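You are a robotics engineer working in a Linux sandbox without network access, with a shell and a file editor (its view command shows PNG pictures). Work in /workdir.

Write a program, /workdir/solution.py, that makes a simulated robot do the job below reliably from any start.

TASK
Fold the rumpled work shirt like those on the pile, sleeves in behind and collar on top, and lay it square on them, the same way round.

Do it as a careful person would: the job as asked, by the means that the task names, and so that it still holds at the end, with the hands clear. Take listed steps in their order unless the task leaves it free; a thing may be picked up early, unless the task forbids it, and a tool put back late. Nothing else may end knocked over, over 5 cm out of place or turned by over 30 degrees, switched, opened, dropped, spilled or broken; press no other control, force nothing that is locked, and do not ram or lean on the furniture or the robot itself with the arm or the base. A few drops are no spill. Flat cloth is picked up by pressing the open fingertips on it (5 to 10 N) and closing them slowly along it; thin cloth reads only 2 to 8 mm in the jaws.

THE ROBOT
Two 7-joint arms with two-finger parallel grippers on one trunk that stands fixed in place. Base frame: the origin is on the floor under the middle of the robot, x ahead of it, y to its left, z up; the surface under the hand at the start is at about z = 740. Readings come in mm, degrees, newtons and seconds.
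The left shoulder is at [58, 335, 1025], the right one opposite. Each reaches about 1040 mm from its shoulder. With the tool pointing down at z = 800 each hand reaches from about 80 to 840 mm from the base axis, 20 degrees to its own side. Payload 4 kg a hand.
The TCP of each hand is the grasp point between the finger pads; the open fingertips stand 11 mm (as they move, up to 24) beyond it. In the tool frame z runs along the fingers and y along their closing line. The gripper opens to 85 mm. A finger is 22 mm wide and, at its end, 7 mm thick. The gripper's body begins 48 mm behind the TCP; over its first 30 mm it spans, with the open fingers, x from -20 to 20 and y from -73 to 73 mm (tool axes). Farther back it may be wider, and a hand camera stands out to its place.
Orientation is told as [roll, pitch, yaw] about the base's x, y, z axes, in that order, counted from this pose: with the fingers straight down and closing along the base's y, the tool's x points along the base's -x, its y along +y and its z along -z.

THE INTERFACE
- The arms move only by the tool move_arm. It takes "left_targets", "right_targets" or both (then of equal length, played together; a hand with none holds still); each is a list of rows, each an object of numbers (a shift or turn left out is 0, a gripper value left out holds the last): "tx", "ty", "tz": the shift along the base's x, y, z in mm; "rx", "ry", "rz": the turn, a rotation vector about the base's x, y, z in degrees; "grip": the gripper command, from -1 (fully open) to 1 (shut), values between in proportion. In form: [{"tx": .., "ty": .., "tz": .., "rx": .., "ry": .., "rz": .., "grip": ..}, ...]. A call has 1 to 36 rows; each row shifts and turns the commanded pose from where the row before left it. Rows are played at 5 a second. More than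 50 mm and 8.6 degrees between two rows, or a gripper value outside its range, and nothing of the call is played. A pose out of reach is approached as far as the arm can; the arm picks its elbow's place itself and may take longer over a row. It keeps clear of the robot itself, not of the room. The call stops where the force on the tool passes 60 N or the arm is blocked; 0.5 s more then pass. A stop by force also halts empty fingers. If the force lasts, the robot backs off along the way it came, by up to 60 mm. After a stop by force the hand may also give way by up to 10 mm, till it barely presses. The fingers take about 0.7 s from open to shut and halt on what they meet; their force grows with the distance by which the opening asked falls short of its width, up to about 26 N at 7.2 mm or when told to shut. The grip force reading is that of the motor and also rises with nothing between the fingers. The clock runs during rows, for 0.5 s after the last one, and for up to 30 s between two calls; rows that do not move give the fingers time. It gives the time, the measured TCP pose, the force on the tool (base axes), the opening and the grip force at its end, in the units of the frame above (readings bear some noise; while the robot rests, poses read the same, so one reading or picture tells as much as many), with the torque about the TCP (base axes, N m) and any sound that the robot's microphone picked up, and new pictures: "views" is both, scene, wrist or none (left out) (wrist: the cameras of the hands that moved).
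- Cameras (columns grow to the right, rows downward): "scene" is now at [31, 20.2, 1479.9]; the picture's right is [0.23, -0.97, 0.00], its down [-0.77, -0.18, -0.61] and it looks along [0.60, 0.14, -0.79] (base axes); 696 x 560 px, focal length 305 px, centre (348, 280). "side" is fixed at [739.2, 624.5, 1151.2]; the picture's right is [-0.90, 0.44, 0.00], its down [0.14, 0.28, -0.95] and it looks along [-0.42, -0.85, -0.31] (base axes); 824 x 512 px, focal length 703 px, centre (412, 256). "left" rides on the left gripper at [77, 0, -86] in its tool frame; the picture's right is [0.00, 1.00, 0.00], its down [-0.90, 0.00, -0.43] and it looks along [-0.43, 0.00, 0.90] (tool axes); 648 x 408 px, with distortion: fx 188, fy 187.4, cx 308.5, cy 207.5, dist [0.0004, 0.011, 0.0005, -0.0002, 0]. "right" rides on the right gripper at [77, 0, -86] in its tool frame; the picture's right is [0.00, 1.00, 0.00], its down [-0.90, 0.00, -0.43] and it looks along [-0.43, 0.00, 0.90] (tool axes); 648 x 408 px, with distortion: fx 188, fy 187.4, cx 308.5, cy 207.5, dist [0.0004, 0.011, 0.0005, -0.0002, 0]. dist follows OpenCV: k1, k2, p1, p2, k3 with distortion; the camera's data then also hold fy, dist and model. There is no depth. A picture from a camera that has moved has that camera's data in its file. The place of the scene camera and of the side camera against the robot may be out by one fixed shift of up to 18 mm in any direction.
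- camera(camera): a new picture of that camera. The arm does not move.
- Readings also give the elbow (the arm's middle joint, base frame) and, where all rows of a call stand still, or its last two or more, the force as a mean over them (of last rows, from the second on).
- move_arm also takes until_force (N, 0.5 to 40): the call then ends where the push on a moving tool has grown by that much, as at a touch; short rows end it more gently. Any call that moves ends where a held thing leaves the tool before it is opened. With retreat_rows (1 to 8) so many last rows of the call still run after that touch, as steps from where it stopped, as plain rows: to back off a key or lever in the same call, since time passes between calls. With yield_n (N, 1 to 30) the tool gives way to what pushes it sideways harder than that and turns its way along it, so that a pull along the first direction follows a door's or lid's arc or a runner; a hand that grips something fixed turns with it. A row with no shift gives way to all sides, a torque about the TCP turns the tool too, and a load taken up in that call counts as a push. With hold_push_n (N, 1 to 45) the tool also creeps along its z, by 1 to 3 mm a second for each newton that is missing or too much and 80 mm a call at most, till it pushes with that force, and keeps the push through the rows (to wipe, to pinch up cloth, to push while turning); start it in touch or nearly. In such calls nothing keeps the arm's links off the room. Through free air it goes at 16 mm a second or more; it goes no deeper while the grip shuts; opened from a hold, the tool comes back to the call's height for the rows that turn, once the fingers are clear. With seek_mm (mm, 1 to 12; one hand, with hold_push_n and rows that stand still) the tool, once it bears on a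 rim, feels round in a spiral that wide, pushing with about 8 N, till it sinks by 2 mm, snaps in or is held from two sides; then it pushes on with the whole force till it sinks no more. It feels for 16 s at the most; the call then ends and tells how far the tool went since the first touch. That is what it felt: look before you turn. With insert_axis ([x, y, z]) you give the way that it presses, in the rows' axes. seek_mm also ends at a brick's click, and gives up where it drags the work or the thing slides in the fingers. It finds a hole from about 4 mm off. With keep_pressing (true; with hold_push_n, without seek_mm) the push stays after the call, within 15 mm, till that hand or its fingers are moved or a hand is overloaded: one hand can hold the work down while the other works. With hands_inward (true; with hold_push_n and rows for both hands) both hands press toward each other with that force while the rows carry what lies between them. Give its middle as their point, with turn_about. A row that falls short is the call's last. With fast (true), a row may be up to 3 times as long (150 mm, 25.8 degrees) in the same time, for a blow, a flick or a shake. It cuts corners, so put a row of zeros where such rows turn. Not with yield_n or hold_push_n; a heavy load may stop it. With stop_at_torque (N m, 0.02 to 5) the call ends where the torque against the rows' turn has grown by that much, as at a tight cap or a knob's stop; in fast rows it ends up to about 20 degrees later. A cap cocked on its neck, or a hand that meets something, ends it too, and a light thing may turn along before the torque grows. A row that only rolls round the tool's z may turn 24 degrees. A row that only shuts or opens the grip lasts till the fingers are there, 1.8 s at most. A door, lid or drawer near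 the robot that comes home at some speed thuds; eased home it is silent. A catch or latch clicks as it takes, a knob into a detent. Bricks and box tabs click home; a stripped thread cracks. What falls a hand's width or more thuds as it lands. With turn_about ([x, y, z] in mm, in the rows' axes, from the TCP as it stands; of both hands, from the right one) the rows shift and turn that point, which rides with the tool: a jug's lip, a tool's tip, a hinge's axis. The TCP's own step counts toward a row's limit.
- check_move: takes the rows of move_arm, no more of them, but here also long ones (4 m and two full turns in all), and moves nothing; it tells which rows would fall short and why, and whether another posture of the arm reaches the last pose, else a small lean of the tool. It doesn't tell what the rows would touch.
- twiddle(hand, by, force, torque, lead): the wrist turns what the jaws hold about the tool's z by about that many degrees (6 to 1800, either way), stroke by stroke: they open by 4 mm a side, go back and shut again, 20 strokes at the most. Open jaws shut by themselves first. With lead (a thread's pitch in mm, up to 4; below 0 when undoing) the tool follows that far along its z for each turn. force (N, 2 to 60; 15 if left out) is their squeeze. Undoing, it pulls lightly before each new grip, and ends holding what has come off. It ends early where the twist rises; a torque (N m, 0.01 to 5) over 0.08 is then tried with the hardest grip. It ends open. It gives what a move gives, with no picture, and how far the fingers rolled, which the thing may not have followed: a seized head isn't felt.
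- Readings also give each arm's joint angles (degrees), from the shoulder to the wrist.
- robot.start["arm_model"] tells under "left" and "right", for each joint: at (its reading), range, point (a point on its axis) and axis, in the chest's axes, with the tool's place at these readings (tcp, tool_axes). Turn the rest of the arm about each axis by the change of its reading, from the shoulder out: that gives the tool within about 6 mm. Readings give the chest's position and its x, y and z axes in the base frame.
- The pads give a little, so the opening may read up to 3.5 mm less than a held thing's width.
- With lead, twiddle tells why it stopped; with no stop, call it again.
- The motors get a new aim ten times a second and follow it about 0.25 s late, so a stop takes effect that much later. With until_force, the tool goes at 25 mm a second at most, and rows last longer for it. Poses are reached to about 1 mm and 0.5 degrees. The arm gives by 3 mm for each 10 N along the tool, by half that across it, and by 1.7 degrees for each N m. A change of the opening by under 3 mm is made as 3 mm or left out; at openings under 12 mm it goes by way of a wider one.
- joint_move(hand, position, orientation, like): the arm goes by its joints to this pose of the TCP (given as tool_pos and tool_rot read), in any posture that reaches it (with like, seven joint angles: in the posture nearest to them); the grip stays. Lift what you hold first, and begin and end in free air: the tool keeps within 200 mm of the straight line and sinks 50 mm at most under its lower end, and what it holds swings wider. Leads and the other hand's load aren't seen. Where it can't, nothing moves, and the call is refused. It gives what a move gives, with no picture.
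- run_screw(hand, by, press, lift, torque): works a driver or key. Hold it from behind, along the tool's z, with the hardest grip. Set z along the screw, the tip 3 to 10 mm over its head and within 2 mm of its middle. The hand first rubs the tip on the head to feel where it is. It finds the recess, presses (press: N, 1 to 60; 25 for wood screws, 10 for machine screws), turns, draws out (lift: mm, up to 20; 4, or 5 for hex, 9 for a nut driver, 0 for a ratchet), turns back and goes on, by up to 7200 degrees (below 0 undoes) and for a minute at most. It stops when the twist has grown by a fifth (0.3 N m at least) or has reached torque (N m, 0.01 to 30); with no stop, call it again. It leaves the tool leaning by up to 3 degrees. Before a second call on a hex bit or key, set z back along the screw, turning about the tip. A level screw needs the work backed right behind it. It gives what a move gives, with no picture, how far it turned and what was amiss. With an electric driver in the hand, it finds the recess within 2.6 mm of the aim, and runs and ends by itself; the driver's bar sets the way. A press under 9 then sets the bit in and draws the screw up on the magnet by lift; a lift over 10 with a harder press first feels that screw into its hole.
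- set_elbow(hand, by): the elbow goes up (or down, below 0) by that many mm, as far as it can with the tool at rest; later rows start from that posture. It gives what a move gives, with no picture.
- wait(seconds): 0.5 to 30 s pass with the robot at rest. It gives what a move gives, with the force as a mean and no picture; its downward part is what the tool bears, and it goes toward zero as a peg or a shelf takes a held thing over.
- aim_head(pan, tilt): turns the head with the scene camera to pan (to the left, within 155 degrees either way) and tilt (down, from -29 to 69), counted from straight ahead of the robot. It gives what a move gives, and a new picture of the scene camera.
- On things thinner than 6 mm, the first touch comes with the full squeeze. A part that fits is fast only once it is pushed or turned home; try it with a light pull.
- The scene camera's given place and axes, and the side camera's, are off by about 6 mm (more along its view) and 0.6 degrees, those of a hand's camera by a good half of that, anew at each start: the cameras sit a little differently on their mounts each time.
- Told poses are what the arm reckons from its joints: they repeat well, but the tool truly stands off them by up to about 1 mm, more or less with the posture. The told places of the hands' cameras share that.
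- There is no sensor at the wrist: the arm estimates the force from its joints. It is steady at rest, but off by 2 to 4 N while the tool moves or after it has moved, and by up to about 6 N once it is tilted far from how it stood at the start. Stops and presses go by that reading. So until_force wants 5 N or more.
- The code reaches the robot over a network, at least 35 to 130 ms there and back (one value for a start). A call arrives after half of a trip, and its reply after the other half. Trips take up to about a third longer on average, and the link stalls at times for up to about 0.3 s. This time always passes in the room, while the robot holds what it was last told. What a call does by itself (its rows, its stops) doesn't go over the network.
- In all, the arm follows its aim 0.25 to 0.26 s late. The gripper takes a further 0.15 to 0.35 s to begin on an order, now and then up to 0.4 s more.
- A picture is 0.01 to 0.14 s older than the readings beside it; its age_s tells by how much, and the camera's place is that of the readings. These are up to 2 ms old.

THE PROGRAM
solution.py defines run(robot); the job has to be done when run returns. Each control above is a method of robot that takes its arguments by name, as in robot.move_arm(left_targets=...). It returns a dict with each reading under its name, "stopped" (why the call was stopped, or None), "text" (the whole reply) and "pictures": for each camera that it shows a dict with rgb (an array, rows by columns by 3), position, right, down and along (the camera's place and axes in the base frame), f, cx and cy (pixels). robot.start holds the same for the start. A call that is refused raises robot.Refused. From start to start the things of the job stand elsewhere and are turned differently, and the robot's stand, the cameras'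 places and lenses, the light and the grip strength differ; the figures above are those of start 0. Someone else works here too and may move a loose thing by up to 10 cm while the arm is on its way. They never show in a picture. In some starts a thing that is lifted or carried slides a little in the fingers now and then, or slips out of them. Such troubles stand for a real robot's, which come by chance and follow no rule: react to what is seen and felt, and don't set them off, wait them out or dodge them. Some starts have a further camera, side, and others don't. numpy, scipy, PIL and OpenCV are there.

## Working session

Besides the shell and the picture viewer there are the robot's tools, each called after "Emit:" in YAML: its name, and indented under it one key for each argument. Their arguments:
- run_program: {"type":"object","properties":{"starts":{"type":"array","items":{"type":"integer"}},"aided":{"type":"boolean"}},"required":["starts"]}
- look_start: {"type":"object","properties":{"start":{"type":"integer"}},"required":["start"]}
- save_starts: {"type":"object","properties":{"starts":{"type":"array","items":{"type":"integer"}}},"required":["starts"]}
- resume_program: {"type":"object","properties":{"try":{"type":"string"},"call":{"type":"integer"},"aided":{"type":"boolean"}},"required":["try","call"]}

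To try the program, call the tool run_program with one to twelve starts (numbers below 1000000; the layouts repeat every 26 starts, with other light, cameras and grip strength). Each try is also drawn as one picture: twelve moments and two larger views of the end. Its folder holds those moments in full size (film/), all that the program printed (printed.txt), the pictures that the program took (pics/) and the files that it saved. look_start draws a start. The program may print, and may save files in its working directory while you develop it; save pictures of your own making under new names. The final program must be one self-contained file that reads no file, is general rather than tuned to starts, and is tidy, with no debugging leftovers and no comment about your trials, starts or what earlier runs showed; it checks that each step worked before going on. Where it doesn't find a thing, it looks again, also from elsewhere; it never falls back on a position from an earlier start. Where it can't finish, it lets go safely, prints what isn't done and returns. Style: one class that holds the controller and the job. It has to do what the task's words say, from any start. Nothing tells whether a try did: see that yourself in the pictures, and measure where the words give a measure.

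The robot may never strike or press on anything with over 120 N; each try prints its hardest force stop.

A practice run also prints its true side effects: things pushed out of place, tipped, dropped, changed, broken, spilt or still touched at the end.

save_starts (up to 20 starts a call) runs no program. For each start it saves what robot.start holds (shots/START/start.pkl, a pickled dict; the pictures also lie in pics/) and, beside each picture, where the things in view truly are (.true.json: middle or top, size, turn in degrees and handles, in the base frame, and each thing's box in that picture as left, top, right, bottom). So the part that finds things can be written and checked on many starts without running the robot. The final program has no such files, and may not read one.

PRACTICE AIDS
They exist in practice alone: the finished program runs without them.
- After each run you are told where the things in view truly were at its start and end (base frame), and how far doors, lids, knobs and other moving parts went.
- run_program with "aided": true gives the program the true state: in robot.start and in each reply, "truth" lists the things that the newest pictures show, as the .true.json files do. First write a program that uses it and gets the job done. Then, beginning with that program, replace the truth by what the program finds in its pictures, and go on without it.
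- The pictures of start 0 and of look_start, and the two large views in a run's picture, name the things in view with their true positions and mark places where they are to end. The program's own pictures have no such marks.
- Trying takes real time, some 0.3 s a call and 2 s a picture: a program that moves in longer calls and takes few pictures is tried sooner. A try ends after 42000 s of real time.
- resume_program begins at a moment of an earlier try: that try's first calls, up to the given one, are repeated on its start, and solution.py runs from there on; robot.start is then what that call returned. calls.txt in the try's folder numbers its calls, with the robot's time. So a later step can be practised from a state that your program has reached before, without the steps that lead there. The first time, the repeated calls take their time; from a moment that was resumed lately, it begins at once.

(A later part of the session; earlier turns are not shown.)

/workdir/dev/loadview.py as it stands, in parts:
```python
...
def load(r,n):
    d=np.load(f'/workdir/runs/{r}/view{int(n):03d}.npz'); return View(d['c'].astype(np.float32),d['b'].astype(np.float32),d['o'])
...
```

View /workdir/view/h.png

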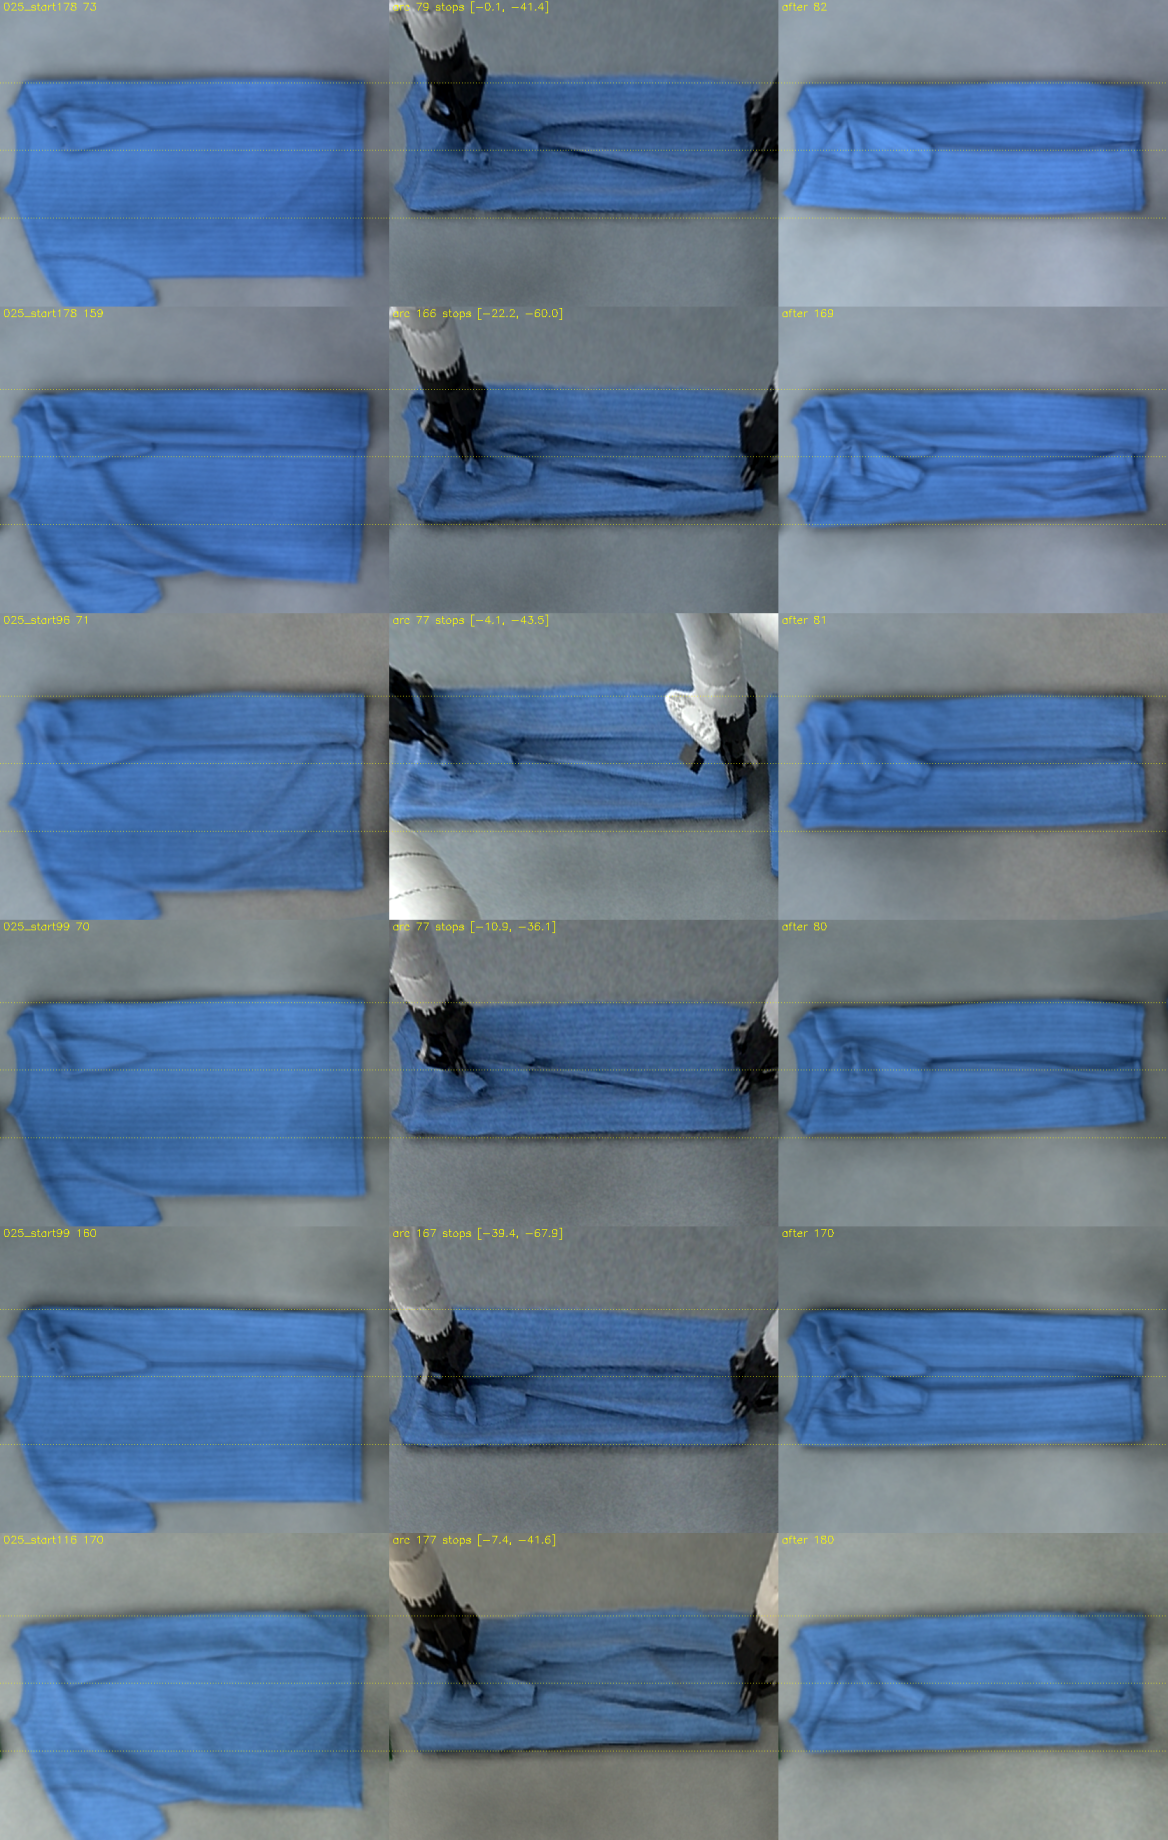

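```bash
cd /workdir; ls runs/025_start98 runs/025_start98/film | head -60; cat runs/025_start98/log.txt | cut -c1-260 | tail -40; cat dev/stk.py; cat src/devbot.py
```

```text
runs/025_start98:
calls.txt
film
film.png
log.txt
pics
printed.txt
solution.py
state018.pkl
state031.pkl
state049.pkl
state061.pkl
state075.pkl
state085.pkl
state094.pkl
state125.pkl
state131.pkl
state141.pkl
view018.npz
view031.npz
view049.npz
view061.npz
view075.npz
view085.npz
view094.npz
view125.npz
view131.npz
view141.npz

runs/025_start98/film:
00_0s.png
01_28s.png
02_54s.png
03_74s.png
04_95s.png
05_120s.png
06_136s.png
07_167s.png
08_203s.png
09_248s.png
10_277s.png
11_326s.png
#114 [256.6|2767] raise_elbows<approach(0) L[725, -86, 842] w50.4 t25 F2 j3,7:-10,-34 R[535, -113, 844] w50.4 t22 F1 j3,7:-19,6  right hand out of reach, approached as far as the arm can: row 1
#115 [258.0|2788] pinch_layers<take(4) L[771, -84, 749] w50.4 t26 F0 j3,7:-8,-32 R[561, -84, 748] w50.4 t22 F3 j3,7:-14,4 
#116 [264.5|3048] pinch_layers<take(4) L[776, -68, 753] w7.5 t36 F2 j3,7:1,-43 R[556, -67, 751] w7.5 t31 F4 j3,7:-35,15 
   >> stack pose=[667.0, -100.8, 91.1] held=[[109.4, 31.0], [-110.3, 35.9]] hang=301.2
#117 [268.1|3190] stack<fold_and_stack(15) L[775, -4, 1100] w7.2 t31 F5 j3,7:-23,-11 R[555, -10, 1099] w7.2 t30 F4 j3,7:-1,-11 
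#118 [272.8|3336] stack<fold_and_stack(21) L[809, -218, 1117] w7.2 t54 F4 j3,7:-11,-105 R[799, -432, 1112] w7.2 t26 F4 j3,7:-8,114 
#119 [276.7|3480] stack<fold_and_stack(16) L[484, -200, 804] w6.9 t0 F3 j3,7:-11,-121 R[477, -422, 801] w7.2 t0 F4 j3,7:-7,112 
#120 [279.1|3559] release<stack(5) L[445, -197, 892] w39.9 t0 F1 j3,7:-10,-122 R[439, -421, 890] w40.5 t0 F2 j3,7:-10,115 
#121 [281.8|3565] park<view_pile(7) L[440, 244, 1074] w39.9 t0 F1 j3,7:-40,-22 R[439, -421, 889] w40.5 t0 F2 j3,7:-10,115 
#122 [284.2|3571] scan<view_pile(6) L[440, 243, 1074] w39.9 t0 F0 j3,7:-40,-22 R[468, -316, 1075] w84.9 t0 F0 j3,7:76,23 
#123 [285.8|3575] scan<view_pile(3) L[440, 243, 1074] w39.9 t0 F1 j3,7:-40,-22 R[706, -316, 1075] w84.9 t12 F1 j3,7:62,17 
#124 [288.1|3578] raise_elbows<scan(0) L[440, 243, 1074] w39.9 t0 F1 j3,7:5,-11 R[705, -316, 1075] w84.9 t13 F2 j3,7:62,18  left hand out of reach, approached as far as the arm can: row 1
#125 [290.4|3583] raise_elbows<scan(0) L[440, 243, 1074] w39.9 t0 F1 j3,7:5,-11 R[705, -316, 1075] w84.9 t13 F1 j3,7:18,4  right hand out of reach, approached as far as the arm can: row 1
   >> pile pose=[613.5, -316.5, -2.6] true=[]
   >> placed edges=[[-130.0, 132.6], [-137.5, 133.0], [-144.9, 147.5], [-153.6, 158.7], [-152.0, 166.0]] ends=[[-179.0, 151.7], [-181.4, 173.5], [-177.9, 166.9], [-176.3, 181.8], [-174.7, 165.8]] print=[-7.1, 4.1] slant=4.3 creases=0.029
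PRINT On the pile it overhangs by 26 mm, and its print is 7 mm out of place.
#126 [291.8|3585] let_go<run(1) L[440, 243, 1074] w50.1 t0 F1 j3,7:5,-11 R[705, -316, 1075] w84.9 t13 F1 j3,7:18,4 
#127 [293.2|3588] let_go<run(1) L[440, 243, 1074] w50.1 t0 F1 j3,7:5,-11 R[705, -316, 1075] w50.1 t13 F1 j3,7:18,4 
#128 [294.5|3590] home<let_go(0) L[480, 290, 1078] w50.1 t0 F2 j3,7:0,-5 R[706, -316, 1075] w50.1 t13 F2 j3,7:18,4 
#129 [296.8|3594] home<let_go(0) L[480, 290, 1078] w50.1 t0 F1 j3,7:0,-5 R[479, -290, 1078] w50.1 t0 F1 j3,7:8,-3 
#130 [298.0|3597] scan<view_pile(1) L[480, 290, 1078] w50.1 t0 F1 j3,7:0,-5 R[468, -316, 1074] w84.9 t0 F3 j3,7:9,0 
#131 [299.3|3600] scan<view_pile(3) L[480, 290, 1078] w50.1 t0 F1 j3,7:0,-5 R[705, -317, 1076] w84.9 t12 F1 j3,7:9,2 
   >> pile pose=[613.5, -316.5, -2.6] true=[]
#132 [301.9|3605] approach<slide_pile(5) L[480, 290, 1078] w50.1 t0 F1 j3,7:0,-5 R[705, -317, 1076] w51.9 t7 F3 j3,7:23,-88 
#133 [302.8|3607] raise_elbows<approach(0) L[480, 290, 1078] w50.1 t0 F1 j3,7:0,-5 R[705, -317, 1076] w51.9 t7 F3 j3,7:23,-88  right hand out of reach, approached as far as the arm can: row 1
#134 [304.5|3610] approach<slide_pile(5) L[480, 291, 1078] w50.1 t0 F2 j3,7:0,-5 R[615, -94, 844] w51.9 t15 F4 j3,7:29,-112 
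#135 [305.6|3611] raise_elbows<approach(0) L[480, 290, 1078] w50.1 t0 F2 j3,7:0,-5 R[615, -95, 844] w51.9 t14 F2 j3,7:23,-115  right hand out of reach, approached as far as the arm can: row 1
#136 [306.9|3614] slide_pile<return_pile(4) L[480, 290, 1078] w50.1 t0 F2 j3,7:0,-5 R[613, -122, 744] w51.6 t15 F3 j3,7:22,-114 
   >> down plan=[613.2, -122.3, 743.5] off=[-0.669, 0.245, 0.206]
#137 [307.9|3616] slide_pile<return_pile(2) L[480, 290, 1078] w50.1 t0 F1 j3,7:0,-5 R[613, -142, 743] w51.9 t14 F1 j3,7:22,-112 
   >> down plan=[613.2, -142.3, 743.5] off=[0.098, 0.482, -0.204]
#138 [314.1|3770] slide_pile<return_pile(28) L[480, 290, 1078] w50.1 t0 F1 j3,7:0,-5 R[614, -545, 893] w51.6 t14 F3 j3,7:22,-76 
#139 [317.1|3776] scan<view_pile(5) L[480, 290, 1078] w50.1 t0 F2 j3,7:0,-5 R[469, -640, 1075] w85.2 t0 F1 j3,7:-58,15 
#140 [319.2|3781] scan<view_pile(3) L[480, 290, 1078] w50.1 t0 F1 j3,7:0,-5 R[704, -641, 1075] w85.2 t17 F2 j3,7:-50,14 
#141 [320.8|3784] raise_elbows<scan(0) L[480, 290, 1078] w50.1 t0 F1 j3,7:0,-5 R[704, -641, 1076] w85.2 t17 F1 j3,7:-28,19  right hand out of reach, approached as far as the arm can: row 1
   >> pile pose=[614.3, -734.8, -5.1] true=[]
   >> returned pose=[606.7, -736.8, -4.2] home=[614.3, -734.8, -5.1]
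#142 [321.7|3785] home<run(0) L[480, 290, 1078] w50.1 t0 F1 j3,7:0,-5 R[704, -641, 1075] w85.2 t17 F1 j3,7:-28,19 
#143 [325.5|3792] home<run(0) L[480, 290, 1078] w50.1 t0 F1 j3,7:0,-5 R[480, -290, 1078] w85.2 t0 F0 j3,7:7,-3 
PRINT The shirt lies folded on the pile.
# stk.py RUN... : half folded, strip, package, scene pictures of the stack carry, placed
import sys; sys.path.insert(0,'/workdir/dev')
from folds import *
rows=[]
def tv(r,n,pose,a0,a1,w=200):
    A,B=np.meshgrid(np.arange(w,-w,-1.3),np.arange(a1,a0,-1.3),indexing='ij'); xy=place(np.array(pose),np.dstack([A,B]).reshape(-1,2)).reshape(A.shape+(2,))
    o=top(r,n,xy)
    for c in(143,0,-143): o[int((w-c)/1.3),::4]=(0,255,255)
    return o
for a in sys.argv[1:]:
    r,_,i=a.partition('/'); i=int(i or -1); sc=scenes(r); S=sorted(glob.glob(f'/workdir/runs/{r}/pics/*_scene.png'))[1:]
    n,k=list(notes(r,'stack'))[i]; ns,ks=[x for x in notes(r,'sides') if x[0]<n][-1]; npk,kp=[x for x in notes(r,'package') if x[0]<n][-1]
    ims=[tv(r,ns,ks['pose'],-20,680),tv(r,npk,kp['pose'],-20,380)]
    tips={int(m.group(1)):(np.array(eval(m.group(2)))+eval(m.group(3)))/2 for m in (re.match(r'#(\d+).*L\[(.*?)\].*R\[(.*?)\]',l) for l in open(f'/workdir/runs/{r}/log.txt')) if m}
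    for c in [x for x in sc if x>n and sc[x][1]=='stack'][:2]:
        f=S[sc[c][0]]; j=json.load(open(f[:-4]+'.json')); pic={q:np.array(j[q],float) for q in('position','right','down','along')}; pic.update(f=j['f'],cx=j['cx'],cy=j['cy'])
        u,v,_=project(pic,(tips[c]-[0,0,130])[None]); im=cv2.getRectSubPix(cv2.imread(f),(190,190),(float(u[0]),float(v[0]))); ims.append(cv2.resize(np.clip(im*1.4,0,255).astype(np.uint8),(308,308),interpolation=cv2.INTER_CUBIC))
    pl=[x for x in notes(r,'placed') if x[0]>n]
    if pl: pose=[x for x in notes(r,'pile pose') if x[0]<=pl[0][0]][-1][1]['pose']; ims.append(tv(r,pl[0][0],pose,-215,215))
    cv2.putText(ims[0],a,(4,14),0,.5,(0,255,255),1); rows.append(np.hstack([i[:307] for i in ims]))
W=max(x.shape[1] for x in rows); cv2.imwrite('/workdir/view/h.png',np.vstack([np.pad(x,((0,3),(0,W-x.shape[1]),(0,0))) for x in rows]))
import sys,os,time,pickle,traceback; sys.path.insert(0,'/workdir/src')
import base
from base import *
def rnd(v):
    try: return np.round(np.array(v,float),3 if np.abs(np.array(v,float)).max()<1 else 1).tolist()
    except Exception: return v
class Quit(Exception): pass
class Dev(ShirtFolder):
    limit=6000
    def __init__(s,robot):
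        super().__init__(robot); s.f=open('log.txt','a'); s.n=0; s.t0=time.time(); s.truth=robot.start.get('truth'); base.print=lambda *a:s.log('PRINT',*a)
    def log(s,*a): print(*a,file=s.f,flush=True)
    def note(s,what,**k): s.log('   >>',what,*[f'{a}={rnd(b)}' for a,b in k.items()])
    def call(s,control,**k):
        if time.time()-s.t0>s.limit: s.log('QUIT'); raise Quit()
        r=super().call(control,**k); s.n+=1; st=s.state
        who=[x.name for x in traceback.extract_stack()[::-1]]; who=[w for w in who if w not in('play','glide','carry','call')][:2]
        rows=len(k.get('left_targets') or k.get('right_targets') or [])
        lean=lambda h:int(np.degrees(np.arccos(min(1,s.orientation(h).apply(UP)[2]))))
        s.log(f"#{s.n} [{st['t']:.1f}|{time.time()-s.t0:.0f}] {'<'.join(who)}({rows})",*[f"{h[0].upper()}{s.tip(h).round().astype(int).tolist()} w{st[h+'_width']} t{lean(h)} F{int(np.linalg.norm(st[h+'_wrist_force']))} j3,7:{int(st[h+'_joint angles'][2])},{int(st[h+'_joint angles'][6])}" for h in HANDS],r.get('stopped') or '',*[l[:200] for l in r.get('text','').split('\n') if 'reach' in l or 'sound' in l or 'CLOSE' in l])
        if r.get('truth') and r.get('pictures'): s.truth=r['truth']
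        return r
    def dump(s,v):
        np.savez_compressed(f'view{s.n:03d}.npz',c=np.clip(v.colours,0,255).astype(np.uint8),b=v.blue.astype(np.float16),o=v.outline)
        pickle.dump({k:x for k,x in s.__dict__.items() if k in('edge','middle','axis','room','pile','yaw','pile_home','bias','lays')},open(f'state{s.n:03d}.pkl','wb'))
        for t in s.truth or []:
            if 'rumpled' in t['name']: s.log('     T',np.array(t['own_corners']).astype(int).tolist(),'neck',np.array(t['neck']).astype(int).tolist(),t['lies_open'],t['top_z'])
    def carry(s,ways,**k):
        k.setdefault('views','scene'); return super().carry(ways,**k)
    def survey(s,*a):
        v=super().survey(*a); s.dump(v); return v
    def view_pile(s,*a):
        v=super().view_pile(*a); s.note('pile',pose=s.pile,true=[t['centre']+[t['yaw']+90] for t in s.truth or [] if 'folded' in t['name']])
        if s.on_pile: s.dump(v); s.true()
        return v
    def prepare(b):
        super().prepare(); b.note('ws',edge=b.edge,middle=b.middle,room=b.room)
        b.call('aim_head',pan=heading([550,b.middle-100]),tilt=42)
    def true(b):
        for t in b.truth or []:
            if 'rumpled' in t['name'] and any('folded' in q['name'] for q in b.truth):
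                P=max([q for q in b.truth if 'folded' in q['name']],key=lambda q:q['centre'][2]); P=np.array(P['centre'][:2]+[P['yaw']+90])
                b.note('true',corners=unplace(P,np.array(t['corners'])[:,:2]),centre=unplace(P,t['centre'][:2]),neck=unplace(P,t['neck'][:2]),own=unplace(P,np.array(t['own_corners'])[:,:2]),top=t['top_z']-779)
```

```bash
cd /workdir; python dev/stk.py 025_start98 025_start99; grep -h "true\|placed" runs/02[0-4]*/log.txt runs/01[5-9]*/log.txt | grep -v "pile pose" | cut -c1-420 | head -60
```

```text
   >> true corners=[[159.3, 129.2], [-158.2, 103.8], [-140.3, -186.6], [148.0, -172.6]] centre=[6.5, -30.1] neck=[29.7, 155.5] own=[[-96.1, 111.7], [92.3, 128.4], [123.0, 56.9], [-31.3, 38.6]] top=38.0
   >> placed edges=[[-145.8, 152.3], [-146.9, 145.2], [-150.0, 154.2], [-157.2, 156.9], [-138.5, 155.7]] ends=[[-196.4, 155.7], [-194.9, 177.2], [-189.8, 166.3], [-184.8, 177.4], [-183.2, 160.9]] print=[13.7, -10.0] slant=-1.4 creases=0.011
   >> true corners=[[168.9, 138.7], [-121.0, 134.3], [-145.9, -172.9], [147.5, -167.4]] centre=[4.0, -21.1] neck=[14.9, 151.3] own=[[-79.3, 96.4], [130.3, 139.0], [110.4, 77.1], [-116.3, 60.7]] top=43.0
   >> placed edges=[[-151.2, 156.6], [-152.3, 152.7], [-154.0, 156.0], [-153.0, 162.0], [-137.0, 169.1]] ends=[[-186.6, 150.2], [-189.3, 174.1], [-182.6, 164.3], [-177.1, 175.7], [-176.8, 161.1]] print=[9.9, 0.7] slant=-0.474 creases=0.006
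   >> true corners=[[168.9, 138.7], [-121.0, 134.3], [-145.9, -172.9], [147.5, -167.4]] centre=[4.0, -21.1] neck=[14.9, 151.3] own=[[-79.3, 96.4], [130.3, 139.0], [110.4, 77.1], [-116.3, 60.7]] top=43.0
   >> true corners=[[170.5, 137.3], [-119.7, 134.2], [-145.9, -171.4], [147.1, -169.1]] centre=[4.4, -21.0] neck=[16.4, 151.4] own=[[-78.5, 96.4], [132.1, 137.9], [111.3, 76.3], [-114.6, 61.0]] top=43.0
   >> true corners=[[-152.9, 152.3], [-143.4, -174.2], [142.7, -174.2], [114.4, 172.6]] centre=[-2.6, -16.3] neck=[-36.5, 176.5] own=[[-93.1, 100.3], [163.5, 81.6], [155.6, 91.9], [-39.5, 84.9]] top=41.0
   >> placed edges=[[-150.9, 143.8], [-156.8, 141.1], [-164.0, 150.0], [-163.6, 150.4], [-164.6, 136.6]] ends=[[-190.7, 177.8], [-188.9, 175.6], [-183.9, 188.9], [-181.8, 191.4], [-182.9, 174.9]] print=[-38.1, 17.7] slant=3.2 creases=0.014
   >> true corners=[[-152.9, 152.3], [-143.4, -174.2], [142.7, -174.2], [114.4, 172.6]] centre=[-2.6, -16.3] neck=[-36.5, 176.5] own=[[-93.1, 100.3], [163.5, 81.6], [155.6, 91.9], [-39.5, 84.9]] top=41.0
   >> true corners=[[-158.3, 145.8], [-144.5, -173.2], [151.0, -165.5], [116.0, 165.7]] centre=[-3.7, -15.4] neck=[-47.0, 169.6] own=[[-90.4, 103.5], [163.5, 81.6], [155.6, 91.9], [-38.6, 86.0]] top=39.0
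   >> true corners=[[144.7, 160.5], [-140.6, 103.2], [-123.8, -186.2], [144.6, -165.2]] centre=[6.6, -21.0] neck=[14.3, 158.2] own=[[-51.3, 97.3], [129.3, 133.3], [101.3, 90.6], [-72.7, 33.7]] top=58.0
   >> placed edges=[[-139.1, 149.1], [-140.2, 151.4], [-147.6, 153.2], [-146.0, 157.4], [-137.7, 157.5]] ends=[[-193.3, 152.8], [-192.8, 177.9], [-187.2, 167.4], [-176.5, 181.2], [-175.2, 167.3]] print=[20.3, -3.7] slant=4.3 creases=0.045
   >> true corners=[[144.7, 160.5], [-140.6, 103.2], [-123.8, -186.2], [144.6, -165.2]] centre=[6.6, -21.0] neck=[14.3, 158.2] own=[[-51.3, 97.3], [129.3, 133.3], [101.3, 90.6], [-72.7, 33.7]] top=58.0
   >> true corners=[[146.7, 159.0], [-138.7, 104.7], [-122.6, -185.4], [145.1, -166.0]] centre=[8.3, -20.3] neck=[16.9, 158.5] own=[[-48.2, 97.8], [132.2, 132.4], [103.1, 90.0], [-70.3, 34.5]] top=58.0
   >> true corners=[[146.2, 143.8], [-143.5, 148.2], [-128.9, -161.1], [127.1, -160.5]] centre=[0.1, -5.1] neck=[2.5, 164.1] own=[[-35.9, 130.2], [91.9, 117.8], [78.7, 77.5], [-55.6, 88.0]] top=42.0
   >> placed edges=[[-135.1, 131.6], [-137.2, 133.4], [-149.2, 139.5], [-152.3, 143.6], [-152.2, 145.7]] ends=[[-174.5, 158.2], [-172.7, 182.8], [-171.9, 171.7], [-171.4, 184.4], [-169.9, 159.3]] print=[1.7, 1.0] slant=-1.0 creases=0.023
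   >> true corners=[[149.0, 150.0], [-130.0, 156.0], [-130.0, -165.0], [130.0, -181.0]] centre=[7.0, -15.0] neck=[4.0, 172.0] own=[[-45.0, 122.0], [117.0, 75.0], [116.0, 82.0], [-3.0, 72.0]] top=39.0
   >> placed edges=[[-140.4, 129.6], [-134.8, 133.2], [-133.2, 138.8], [-137.5, 148.5], [-137.8, 144.2]] ends=[[-173.1, 163.0], [-174.9, 185.2], [-182.5, 173.6], [-184.1, 188.0], [-185.9, 166.1]] print=[-10.2, 12.6] slant=-1.9 creases=0.019
   >> true corners=[[156.7, 146.6], [-147.9, 121.6], [-130.6, -177.6], [136.9, -161.1]] centre=[6.6, -12.5] neck=[-2.8, 161.9] own=[[-59.8, 126.0], [152.0, 144.9], [149.2, 91.4], [-83.7, 71.6]] top=43.0
   >> placed edges=[[-140.0, 140.8], [-140.4, 141.9], [-156.1, 152.0], [-161.7, 159.7], [-153.4, 158.4]] ends=[[-182.1, 150.6], [-182.6, 173.1], [-177.1, 166.6], [-177.2, 188.3], [-175.9, 169.5]] print=[-2.3, 1.3] slant=1.7 creases=0.022
   >> true corners=[[156.7, 146.6], [-147.9, 121.6], [-130.6, -177.6], [136.9, -161.1]] centre=[6.6, -12.5] neck=[-2.8, 161.9] own=[[-59.8, 126.0], [152.0, 144.9], [149.2, 91.4], [-83.7, 71.6]] top=43.0
   >> true corners=[[160.0, 144.5], [-145.5, 123.9], [-132.7, -176.2], [135.1, -163.6]] centre=[7.8, -12.6] neck=[-0.3, 162.4] own=[[-57.3, 126.7], [154.1, 142.0], [152.3, 88.5], [-81.2, 72.2]] top=43.0
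   >> true corners=[[126.3, 165.8], [-170.4, 128.2], [-119.3, -191.2], [131.6, -165.4]] centre=[-2.7, -22.6] neck=[-5.9, 129.6] own=[[-123.4, 145.8], [92.3, 175.2], [105.3, 57.8], [-26.2, 52.6]] top=46.0
   >> placed edges=[[-131.4, 139.3], [-146.5, 141.7], [-157.6, 148.1], [-162.9, 149.8], [-157.5, 142.6]] ends=[[-201.2, 153.5], [-195.5, 177.8], [-184.5, 168.0], [-176.4, 181.2], [-175.6, 172.8]] print=[-2.0, -38.2] slant=2.1 creases=0.04
   >> true corners=[[126.3, 165.8], [-170.4, 128.2], [-119.3, -191.2], [131.6, -165.4]] centre=[-2.7, -22.6] neck=[-5.9, 129.6] own=[[-123.4, 145.8], [92.3, 175.2], [105.3, 57.8], [-26.2, 52.6]] top=46.0
   >> true corners=[[126.2, 166.4], [-165.1, 123.7], [-120.2, -191.2], [131.3, -165.6]] centre=[-2.6, -22.2] neck=[-6.1, 130.5] own=[[-125.7, 143.0], [93.1, 174.4], [105.5, 57.7], [-25.7, 52.8]] top=46.0
   >> true corners=[[134.4, 132.6], [-141.2, 137.8], [-130.4, -164.6], [115.9, -201.6]] centre=[-1.4, -34.2] neck=[-20.9, 162.3] own=[[-11.0, 116.1], [100.1, 43.9], [129.2, 61.5], [-56.9, 37.4]] top=49.0
   >> placed edges=[[-134.9, 129.0], [-136.0, 130.2], [-146.2, 147.1], [-148.2, 142.5], [-148.0, 139.6]] ends=[[-184.4, 158.9], [-188.6, 177.4], [-198.4, 168.7], [-202.4, 179.2], [-202.8, 155.0]] print=[-31.0, -13.1] slant=1.8 creases=0.032
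   >> true corners=[[134.4, 132.6], [-141.2, 137.8], [-130.4, -164.6], [115.9, -201.6]] centre=[-1.4, -34.2] neck=[-20.9, 162.3] own=[[-11.0, 116.1], [100.1, 43.9], [129.2, 61.5], [-56.9, 37.4]] top=49.0
   >> true corners=[[124.5, 146.7], [-149.1, 131.4], [-121.9, -177.6], [122.1, -169.8]] centre=[-4.1, -17.2] neck=[-15.8, 148.4] own=[[-51.4, 139.5], [61.1, 153.4], [128.9, 62.8], [-65.3, 61.7]] top=39.0
   >> placed edges=[[-130.0, 130.8], [-132.2, 126.8], [-144.5, 136.2], [-155.9, 139.1], [-154.9, 133.7]] ends=[[-185.8, 151.1], [-187.2, 175.5], [-179.5, 165.6], [-175.2, 175.4], [-174.9, 153.6]] print=[-13.1, -19.0] slant=1.1 creases=0.006
   >> true corners=[[124.5, 146.7], [-149.1, 131.4], [-121.9, -177.6], [122.1, -169.8]] centre=[-4.1, -17.2] neck=[-15.8, 148.4] own=[[-51.4, 139.5], [61.1, 153.4], [128.9, 62.8], [-65.3, 61.7]] top=39.0
   >> true corners=[[124.0, 147.0], [-149.6, 131.9], [-123.0, -177.0], [121.2, -170.0]] centre=[-3.8, -17.3] neck=[-15.5, 149.3] own=[[-51.9, 139.7], [61.4, 153.7], [127.8, 64.1], [-66.5, 61.5]] top=39.0
   >> true corners=[[96.7, 148.6], [-148.7, 115.1], [-100.2, -200.0], [130.8, -183.4]] centre=[0.1, -34.5] neck=[-47.8, 143.3] own=[[-30.7, 103.0], [65.5, 100.8], [131.9, 67.5], [-80.8, 56.4]] top=45.0
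   >> placed edges=[[-129.9, 133.0], [-138.3, 123.2], [-157.7, 137.2], [-162.1, 150.2], [-155.9, 139.0]] ends=[[-194.2, 151.2], [-205.9, 175.6], [-190.9, 167.2], [-185.6, 180.2], [-184.2, 158.2]] print=[-26.2, -27.6] slant=13.6 creases=0.09
   >> true corners=[[96.7, 148.6], [-148.7, 115.1], [-100.2, -200.0], [130.8, -183.4]] centre=[0.1, -34.5] neck=[-47.8, 143.3] own=[[-30.7, 103.0], [65.5, 100.8], [131.9, 67.5], [-80.8, 56.4]] top=45.0
   >> true corners=[[116.7, 174.0], [-156.4, 138.7], [-144.1, -161.8], [134.2, -164.2]] centre=[-6.2, -7.2] neck=[-10.7, 184.4] own=[[-75.0, 118.7], [108.1, 123.5], [76.4, 66.2], [-95.9, 88.4]] top=38.0
   >> placed edges=[[-152.9, 141.6], [-155.4, 138.1], [-164.1, 139.7], [-158.9, 143.7], [-148.7, 139.9]] ends=[[-175.7, 169.0], [-175.0, 185.6], [-176.0, 186.6], [-175.4, 188.9], [-172.9, 171.1]] print=[-27.3, 14.0] slant=2.1 creases=0.021
   >> true corners=[[116.7, 174.0], [-156.4, 138.7], [-144.1, -161.8], [134.2, -164.2]] centre=[-6.2, -7.2] neck=[-10.7, 184.4] own=[[-75.0, 118.7], [108.1, 123.5], [76.4, 66.2], [-95.9, 88.4]] top=38.0
   >> true corners=[[-124.2, 165.3], [-139.7, -163.0], [131.7, -168.3], [170.5, 152.2]] centre=[11.7, -4.4] neck=[17.9, 181.3] own=[[-93.6, 141.4], [148.4, 137.0], [171.2, 75.6], [-57.3, 99.0]] top=36.0
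   >> placed edges=[[-144.4, 136.5], [-138.1, 149.6], [-136.6, 161.8], [-138.9, 166.6], [-145.9, 170.3]] ends=[[-171.8, 170.1], [-170.6, 185.8], [-175.8, 182.6], [-177.5, 186.2], [-177.1, 174.4]] print=[3.7, 9.3] slant=-4.1 creases=0.006
   >> true corners=[[-124.2, 165.3], [-139.7, -163.0], [131.7, -168.3], [170.5, 152.2]] centre=[11.7, -4.4] neck=[17.9, 181.3] own=[[-93.6, 141.4], [148.4, 137.0], [171.2, 75.6], [-57.3, 99.0]] top=36.0
   >> true corners=[[139.9, 170.0], [-148.8, 133.5], [-129.5, -176.3], [122.2, -170.1]] centre=[-0.2, -13.9] neck=[3.0, 170.3] own=[[-47.8, 98.0], [100.0, 124.6], [25.6, 95.4], [-59.0, 59.4]] top=46.0
   >> placed edges=[[-134.8, 129.6], [-139.7, 131.8], [-146.5, 137.2], [-149.4, 143.6], [-150.1, 144.0]] ends=[[-193.1, 154.5], [-191.1, 179.2], [-186.2, 173.8], [-176.4, 196.8], [-174.4, 177.7]] print=[-2.3, 12.4] slant=3.8 creases=0.024
   >> true corners=[[139.9, 170.0], [-148.8, 133.5], [-129.5, -176.3], [122.2, -170.1]] centre=[-0.2, -13.9] neck=[3.0, 170.3] own=[[-47.8, 98.0], [100.0, 124.6], [25.6, 95.4], [-59.0, 59.4]] top=46.0
   >> true corners=[[140.3, 169.2], [-147.9, 131.5], [-127.6, -178.1], [124.1, -170.7]] centre=[0.8, -15.2] neck=[3.4, 170.1] own=[[-47.6, 97.2], [100.9, 125.0], [26.0, 94.8], [-58.5, 58.5]] top=46.0
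   >> true corners=[[164.4, 153.2], [-130.5, 141.2], [-128.4, -176.1], [125.6, -173.9]] centre=[9.2, -14.2] neck=[22.6, 169.0] own=[[-68.3, 111.6], [128.2, 127.1], [104.9, 99.4], [-73.5, 82.1]] top=41.0
   >> placed edges=[[-138.3, 131.9], [-136.8, 139.3], [-140.9, 151.4], [-147.2, 162.4], [-140.2, 165.5]] ends=[[-180.9, 156.9], [-183.0, 172.8], [-183.1, 170.3], [-176.7, 179.4], [-174.9, 173.1]] print=[12.7, 15.2] slant=-0.984 creases=0.042
   >> true corners=[[164.4, 153.2], [-130.5, 141.2], [-128.4, -176.1], [125.6, -173.9]] centre=[9.2, -14.2] neck=[22.6, 169.0] own=[[-68.3, 111.6], [128.2, 127.1], [104.9, 99.4], [-73.5, 82.1]] top=41.0
   >> true corners=[[166.2, 151.8], [-129.1, 143.0], [-130.2, -174.8], [123.4, -174.5]] centre=[8.5, -13.0] neck=[24.6, 168.6] own=[[-67.9, 113.6], [130.0, 125.7], [105.7, 98.2], [-72.1, 83.8]] top=41.0
   >> placed edges=[[-127.9, 129.9], [-129.5, 165.1], [-133.4, 131.4]] ends=[[-168.9, 147.0], [-171.3, 171.3], [-173.7, 162.7], [-173.9, 172.0], [-171.7, 150.4]]
   >> placed edges=[[-145.0, 128.0], [-145.4, 137.9], [-133.7, 133.2]] ends=[[-185.5, 180.2], [-187.4, 190.0], [-184.4, 192.2], [-176.5, 197.6], [-175.4, 188.4]] print=[-19.1, 32.0]
   >> true corners=[[119.5, 179.7], [-118.8, 183.4], [-142.4, -176.5], [116.6, -170.6]] centre=[-10.5, -9.9] neck=[-18.0, 193.0] own=[[-74.4, 77.7], [115.7, 96.5], [126.7, 104.2], [-75.3, 87.2]] top=41.0
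   >> placed edges=[[-141.4, 138.4], [-157.9, 134.4], [-155.2, 137.7]] ends=[[-190.8, 183.0], [-187.2, 196.5], [-182.3, 197.4], [-177.4, 199.7], [-174.1, 174.7]] print=[-6.3, 19.1]
   >> true corners=[[110.4, 182.6], [-138.2, 166.5], [-141.4, -174.1], [137.7, -163.4]] centre=[-7.9, -15.9] neck=[-19.3, 190.2] own=[[-94.8, 89.8], [111.0, 105.3], [96.3, 102.8], [-63.6, 71.1]] top=44.0
   >> placed edges=[[-130.5, 127.2], [-156.3, 131.4], [-134.0, 136.6]] ends=[[-169.7, 176.3], [-171.5, 201.8], [-193.4, 187.4], [-177.1, 189.6], [-174.6, 153.8]] print=[-43.3, 50.2]
   >> true corners=[[105.5, 170.6], [-83.0, 207.3], [-184.3, -117.2], [51.5, -163.2]] centre=[-44.5, -15.7] neck=[10.9, 172.4] own=[[-16.9, 81.5], [-83.8, -113.4], [99.9, 1.9], [-98.0, 124.1]] top=54.0
   >> placed edges=[[-143.3, 242.6], [-146.0, 245.5], [-135.1, 249.2]] ends=[[-191.3, 175.9], [-191.1, 193.2], [-183.6, 186.5], [-176.1, 191.0], [-170.8, 176.0]] print=[17.8, 23.5]
   >> true corners=[[-113.3, 173.9], [-136.2, -173.6], [140.5, -166.1], [182.4, 160.9]] centre=[13.6, -10.2] neck=[3.5, 190.3] own=[[-74.1, 67.3], [94.8, 130.5], [107.6, 132.3], [-58.2, 76.6]] top=39.0
```

View /workdir/view/h.png

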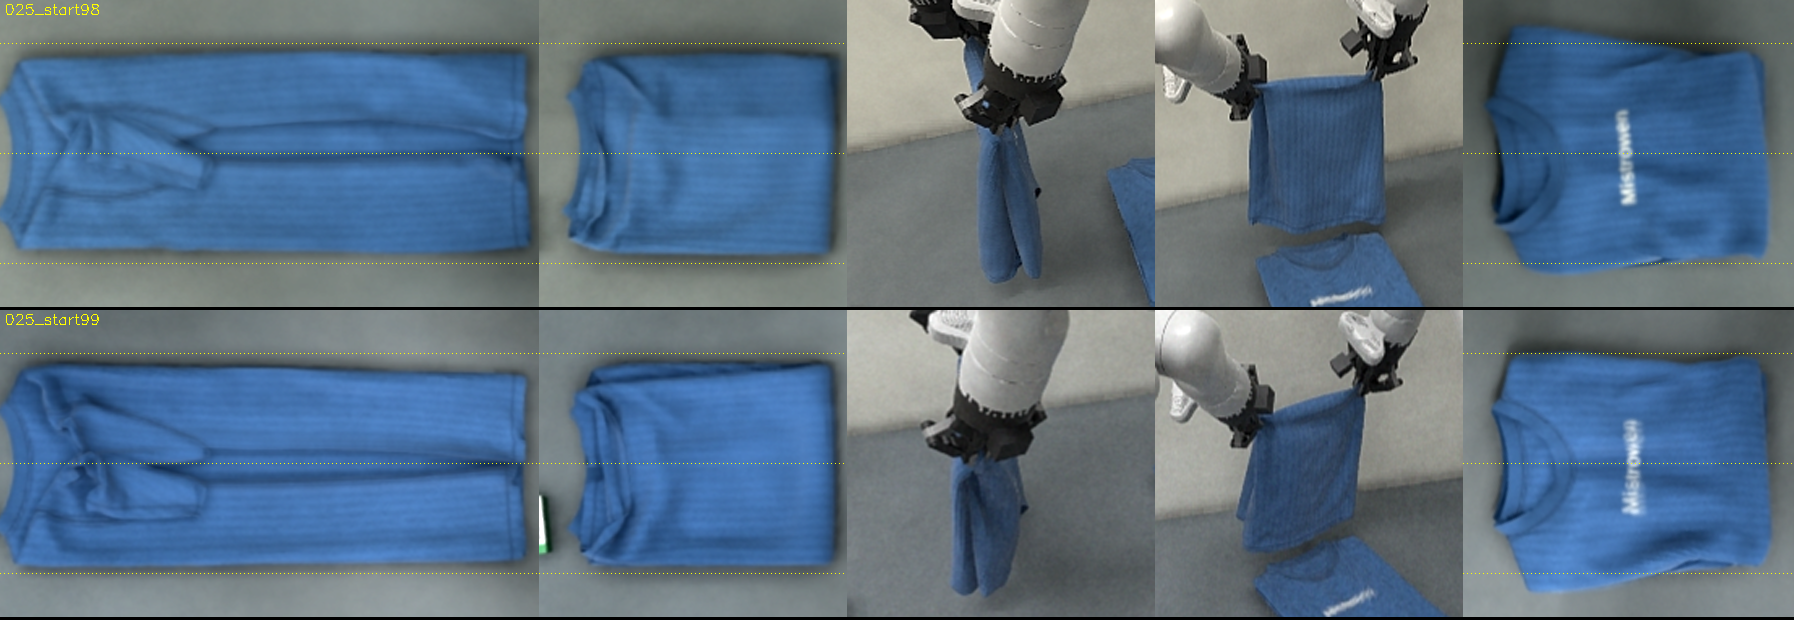

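View /workdir/runs/025_start98/film.png

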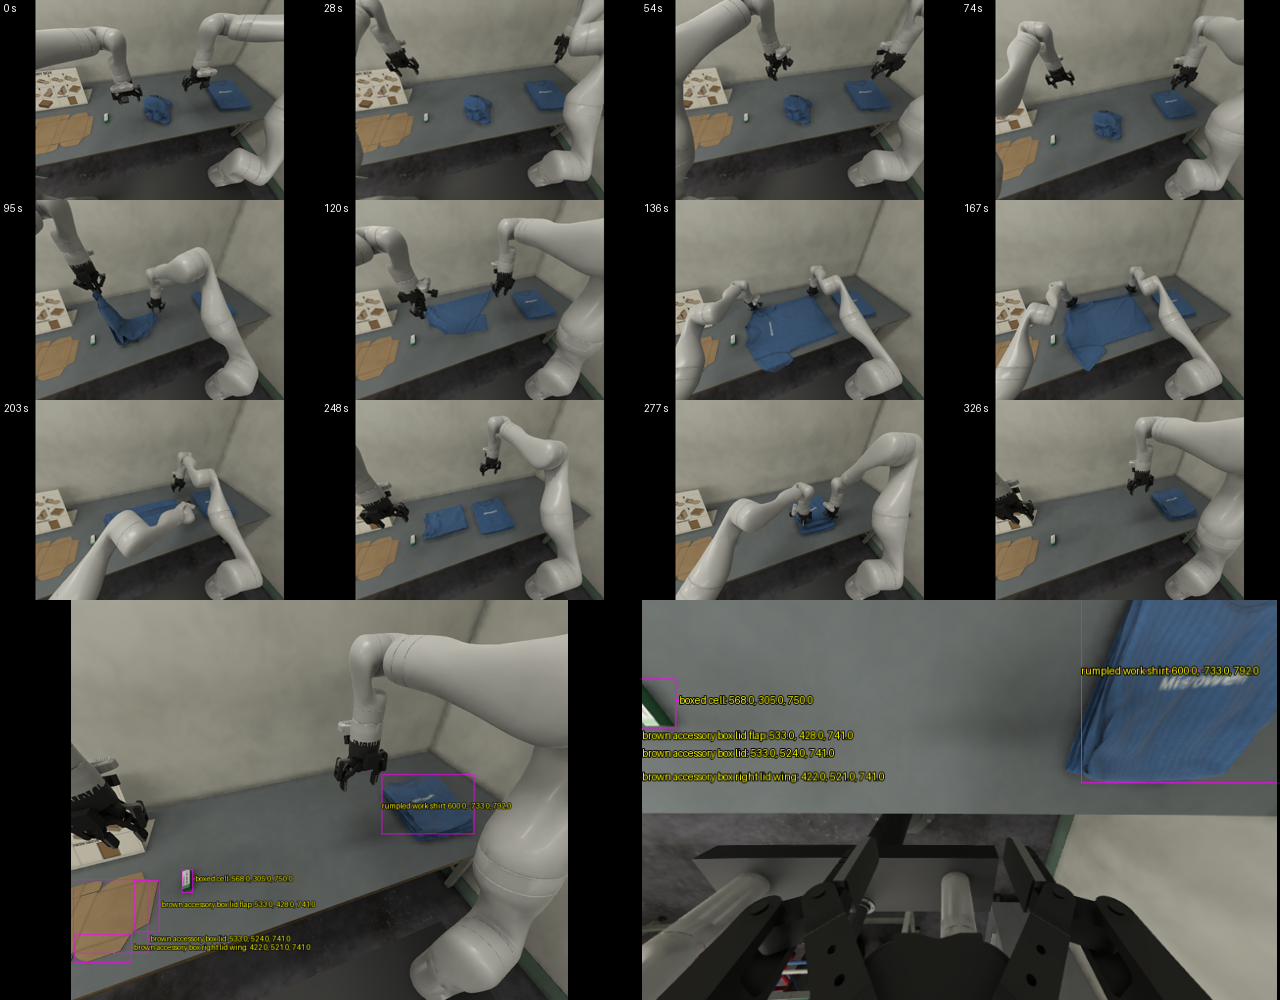

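```bash
cd /workdir; grep -h -i "close\|itself\|other arm\|other hand" runs/*/log.txt runs/*/printed.txt 2>/dev/null | cut -c1-330 | head -20; python - <<'E'
import pickle
s=pickle.load(open('shots/0/start.pkl','rb'))
for j in s['arm_model']['right']['joints'] if 'joints' in s['arm_model']['right'] else s['arm_model']['right']: print(j)
E
cat dev/build.py dev/wrapper.py; sed -n 1,200p dev/mock2.py
```

```text
#62 [203.3|962] slide_pile<return_pile(9) L[598, -273, 993] w29.9 t26 F8 j3,7:-27,-102 R[524, -321, 980] w69.6 t11 F11 j3,7:145,-35  right hand out of reach, approached as far as the arm can: row 6 (row 6: the arm would meet the other arm; short by 17.0 mm and 8.0 degrees)
#63 [206.3|970] slide_pile<return_pile(21) L[600, -272, 986] w29.9 t26 F6 j3,7:-27,-102 R[518, -310, 974] w69.9 t12 F6 j3,7:91,-72  right hand out of reach, approached as far as the arm can: row 1 (row 1: the arm would meet the other arm; short by 7.0 mm and 3.0 degrees)
#44 [133.8|549] pinch<fold_hem(4) L[527, -271, 946] w49.9 t28 F1 j3,7:22,-37 R[763, -346, 953] w50.4 t5 F2 j3,7:9,24  left hand out of reach, approached as far as the arm can: row 4 (row 4: the arm would meet the other arm; short by 74.0 mm and 3.0 degrees) right hand out of reach, approached as far as the arm can: row 4 (row 4:
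#45 [136.9|556] pinch<fold_hem(7) L[534, -312, 902] w49.9 t29 F0 j3,7:21,-38 R[766, -350, 883] w50.4 t4 F1 j3,7:-18,24  left hand out of reach, approached as far as the arm can: row 2 (row 2: the arm would meet the other arm; short by 20.0 mm and 1.0 degrees)
#62 [186.6|686] slide_pile<return_pile(3) L[832, -164, 985] w29.9 t47 F24 j3,7:10,-85 R[716, -251, 990] w70.0 t7 F24 j3,7:1,68  right hand out of reach, approached as far as the arm can: row 2 (row 2: the arm would meet the other arm; short by 69.0 mm and 3.0 degrees)
#63 [187.4|690] slide_pile<return_pile(29) L[832, -166, 986] w29.9 t47 F23 j3,7:9,-84 R[716, -250, 990] w70.0 t7 F23 j3,7:1,68  right hand out of reach, approached as far as the arm can: row 1 (row 1: the arm would meet the other arm; short by 45.0 mm and 2.0 degrees)
#192 [457.8|6231] approach<pinch(7) L[479, 718, 980] w2.9 t0 F1 j3,7:31,55 R[326, 459, 864] w72.0 t44 F2 j3,7:7,-69  right hand out of reach, approached as far as the arm can: row 6 (row 6: the arm would meet the other arm; short by 9.0 mm and 1.0 degrees)
[10.7 | 25s] go L[581.1, 151.6, 1046.5][-7.2, -3.9, 8.5] w85.1 F[-0.2, -0.1, -0.3] R[563.5, 21.5, 945.4][12.7, 1.8, -80.2] w85.1 F[0.1, -2.4, 3.3] stop=stopped in row 20 (left hand): the arm was blocked (hand on the other arm); the commanded pose is now the measured one
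at
range
point
axis
slides
tcp
tool_axes
# build.py dev [limit] | final : writes a self-contained /workdir/solution.py
import sys,re
s=open('/workdir/src/base.py').read()
if sys.argv[1]=='dev':
    s=s[:s.rindex('\n\ndef run(robot):')]
    d=open('/workdir/src/devbot.py').read()
    d=d.replace("; sys.path.insert(0,'/workdir/src')",'').replace('import base\nfrom base import *\n','').replace("base.print=lambda *a:s.log('PRINT',*a)","globals()['print']=lambda *a:s.log('PRINT',*a)")
    d=d.replace("def log(s,*a): print(*a,file=s.f,flush=True)","def log(s,*a): s.f.write(' '.join(map(str,a))+'\\n'); s.f.flush()")
    if sys.argv[2:]: d=d.replace('limit=6000','limit='+sys.argv[2])
    s+='\n\n'+d+'\nV={}\ndef job(b,v={}):\n    b.__dict__.update(v)\n    try: b.run()\n    except Quit: pass\ndef run(robot):\n    job(Dev(robot))\n'
else:
    s=s.replace('''\n    def note(self, what, **facts):\n        pass\n''','')
    s=re.sub(r'\n +self\.note\(.*','',s)
open('/workdir/solution.py','w').write(s)
import sys; sys.path.insert(0,'/workdir/src')
from devbot import *
V={}
def job(b,v={}):
    b.__dict__.update(v)
    try: b.run()
    except Quit: pass
def run(robot):
    job(Dev(robot))
"""kinematic dry run of the job with drawn shirt states: reach, joint limits, clearance between arms"""
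import sys,os; sys.path[:0]=['/workdir/dev','/workdir/src','/workdir']
from mock import Mock,kin
from devbot import *
import solution
from dry import *
def segd(a,b,c,d):
    t=np.linspace(0,1,8)[:,None]; return np.linalg.norm((a+(b-a)*t)[:,None]-(c+(d-c)*t)[None],axis=-1).min()
class M(Mock):
    def caps(s,h):
        p,R,P,_=s.arm[h].fk(s.q[h]); f=lambda *v:p+R@np.array(v,float); g=22+s.st[h+'_width']*.4
        return [(P[1],P[3],50),(P[3],P[5],46),(P[5],f(0,0,-120),46),(f(0,-g,-65),f(0,g,-65),22),(f(77,-10,-90),f(77,10,-90),22),(f(0,0,-50),f(0,0,10),14)]
    def move_arm(s,left_targets=None,right_targets=None,**kw):
        n=len(left_targets or right_targets); assert n<=36; text=''; best=(1e9,)
        for k in range(n):
            r=super().move_arm(left_targets and left_targets[k:k+1],right_targets and right_targets[k:k+1],**kw); s.st['t']-=.6
            if r['text'] and not text: text=f'row {k} '+r['text']
            A,B=s.caps('left'),s.caps('right')
            best=min(best,min((segd(a[0],a[1],b[0],b[1])-a[2]-b[2],k,i,j) for i,a in enumerate(A) for j,b in enumerate(B)))
        if best[0]<45: text+=f'CLOSE {best[0]:.0f} {best[1:]}\n'
        j7=max(abs(s.q[h][k]) for h in s.q for k in(0,2,4,6))
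        if j7>150: text+=f'CLOSE j7 {j7:.0f}\n'
        return s.out(.6,text)
for i in (map(int,sys.argv[1:]) if sys.argv[1:] else LAY):
    d=f'/tmp/mock_start{i}'; os.makedirs(d,exist_ok=True); os.chdir(d)
    if os.path.exists('log.txt'): os.remove('log.txt')
    m=M(i); b=D(m); b.setup(i)
    solution.job(b,solution.V.get(i,{})); print('==',i,'t',round(m.st['t']),'middle',round(b.middle),flush=True); os.system("grep -E 'reach|CLOSE|SETB' log.txt | sed 's/ w[0-9.]* / /g; s/ F0//g' | cut -c1-230")
```

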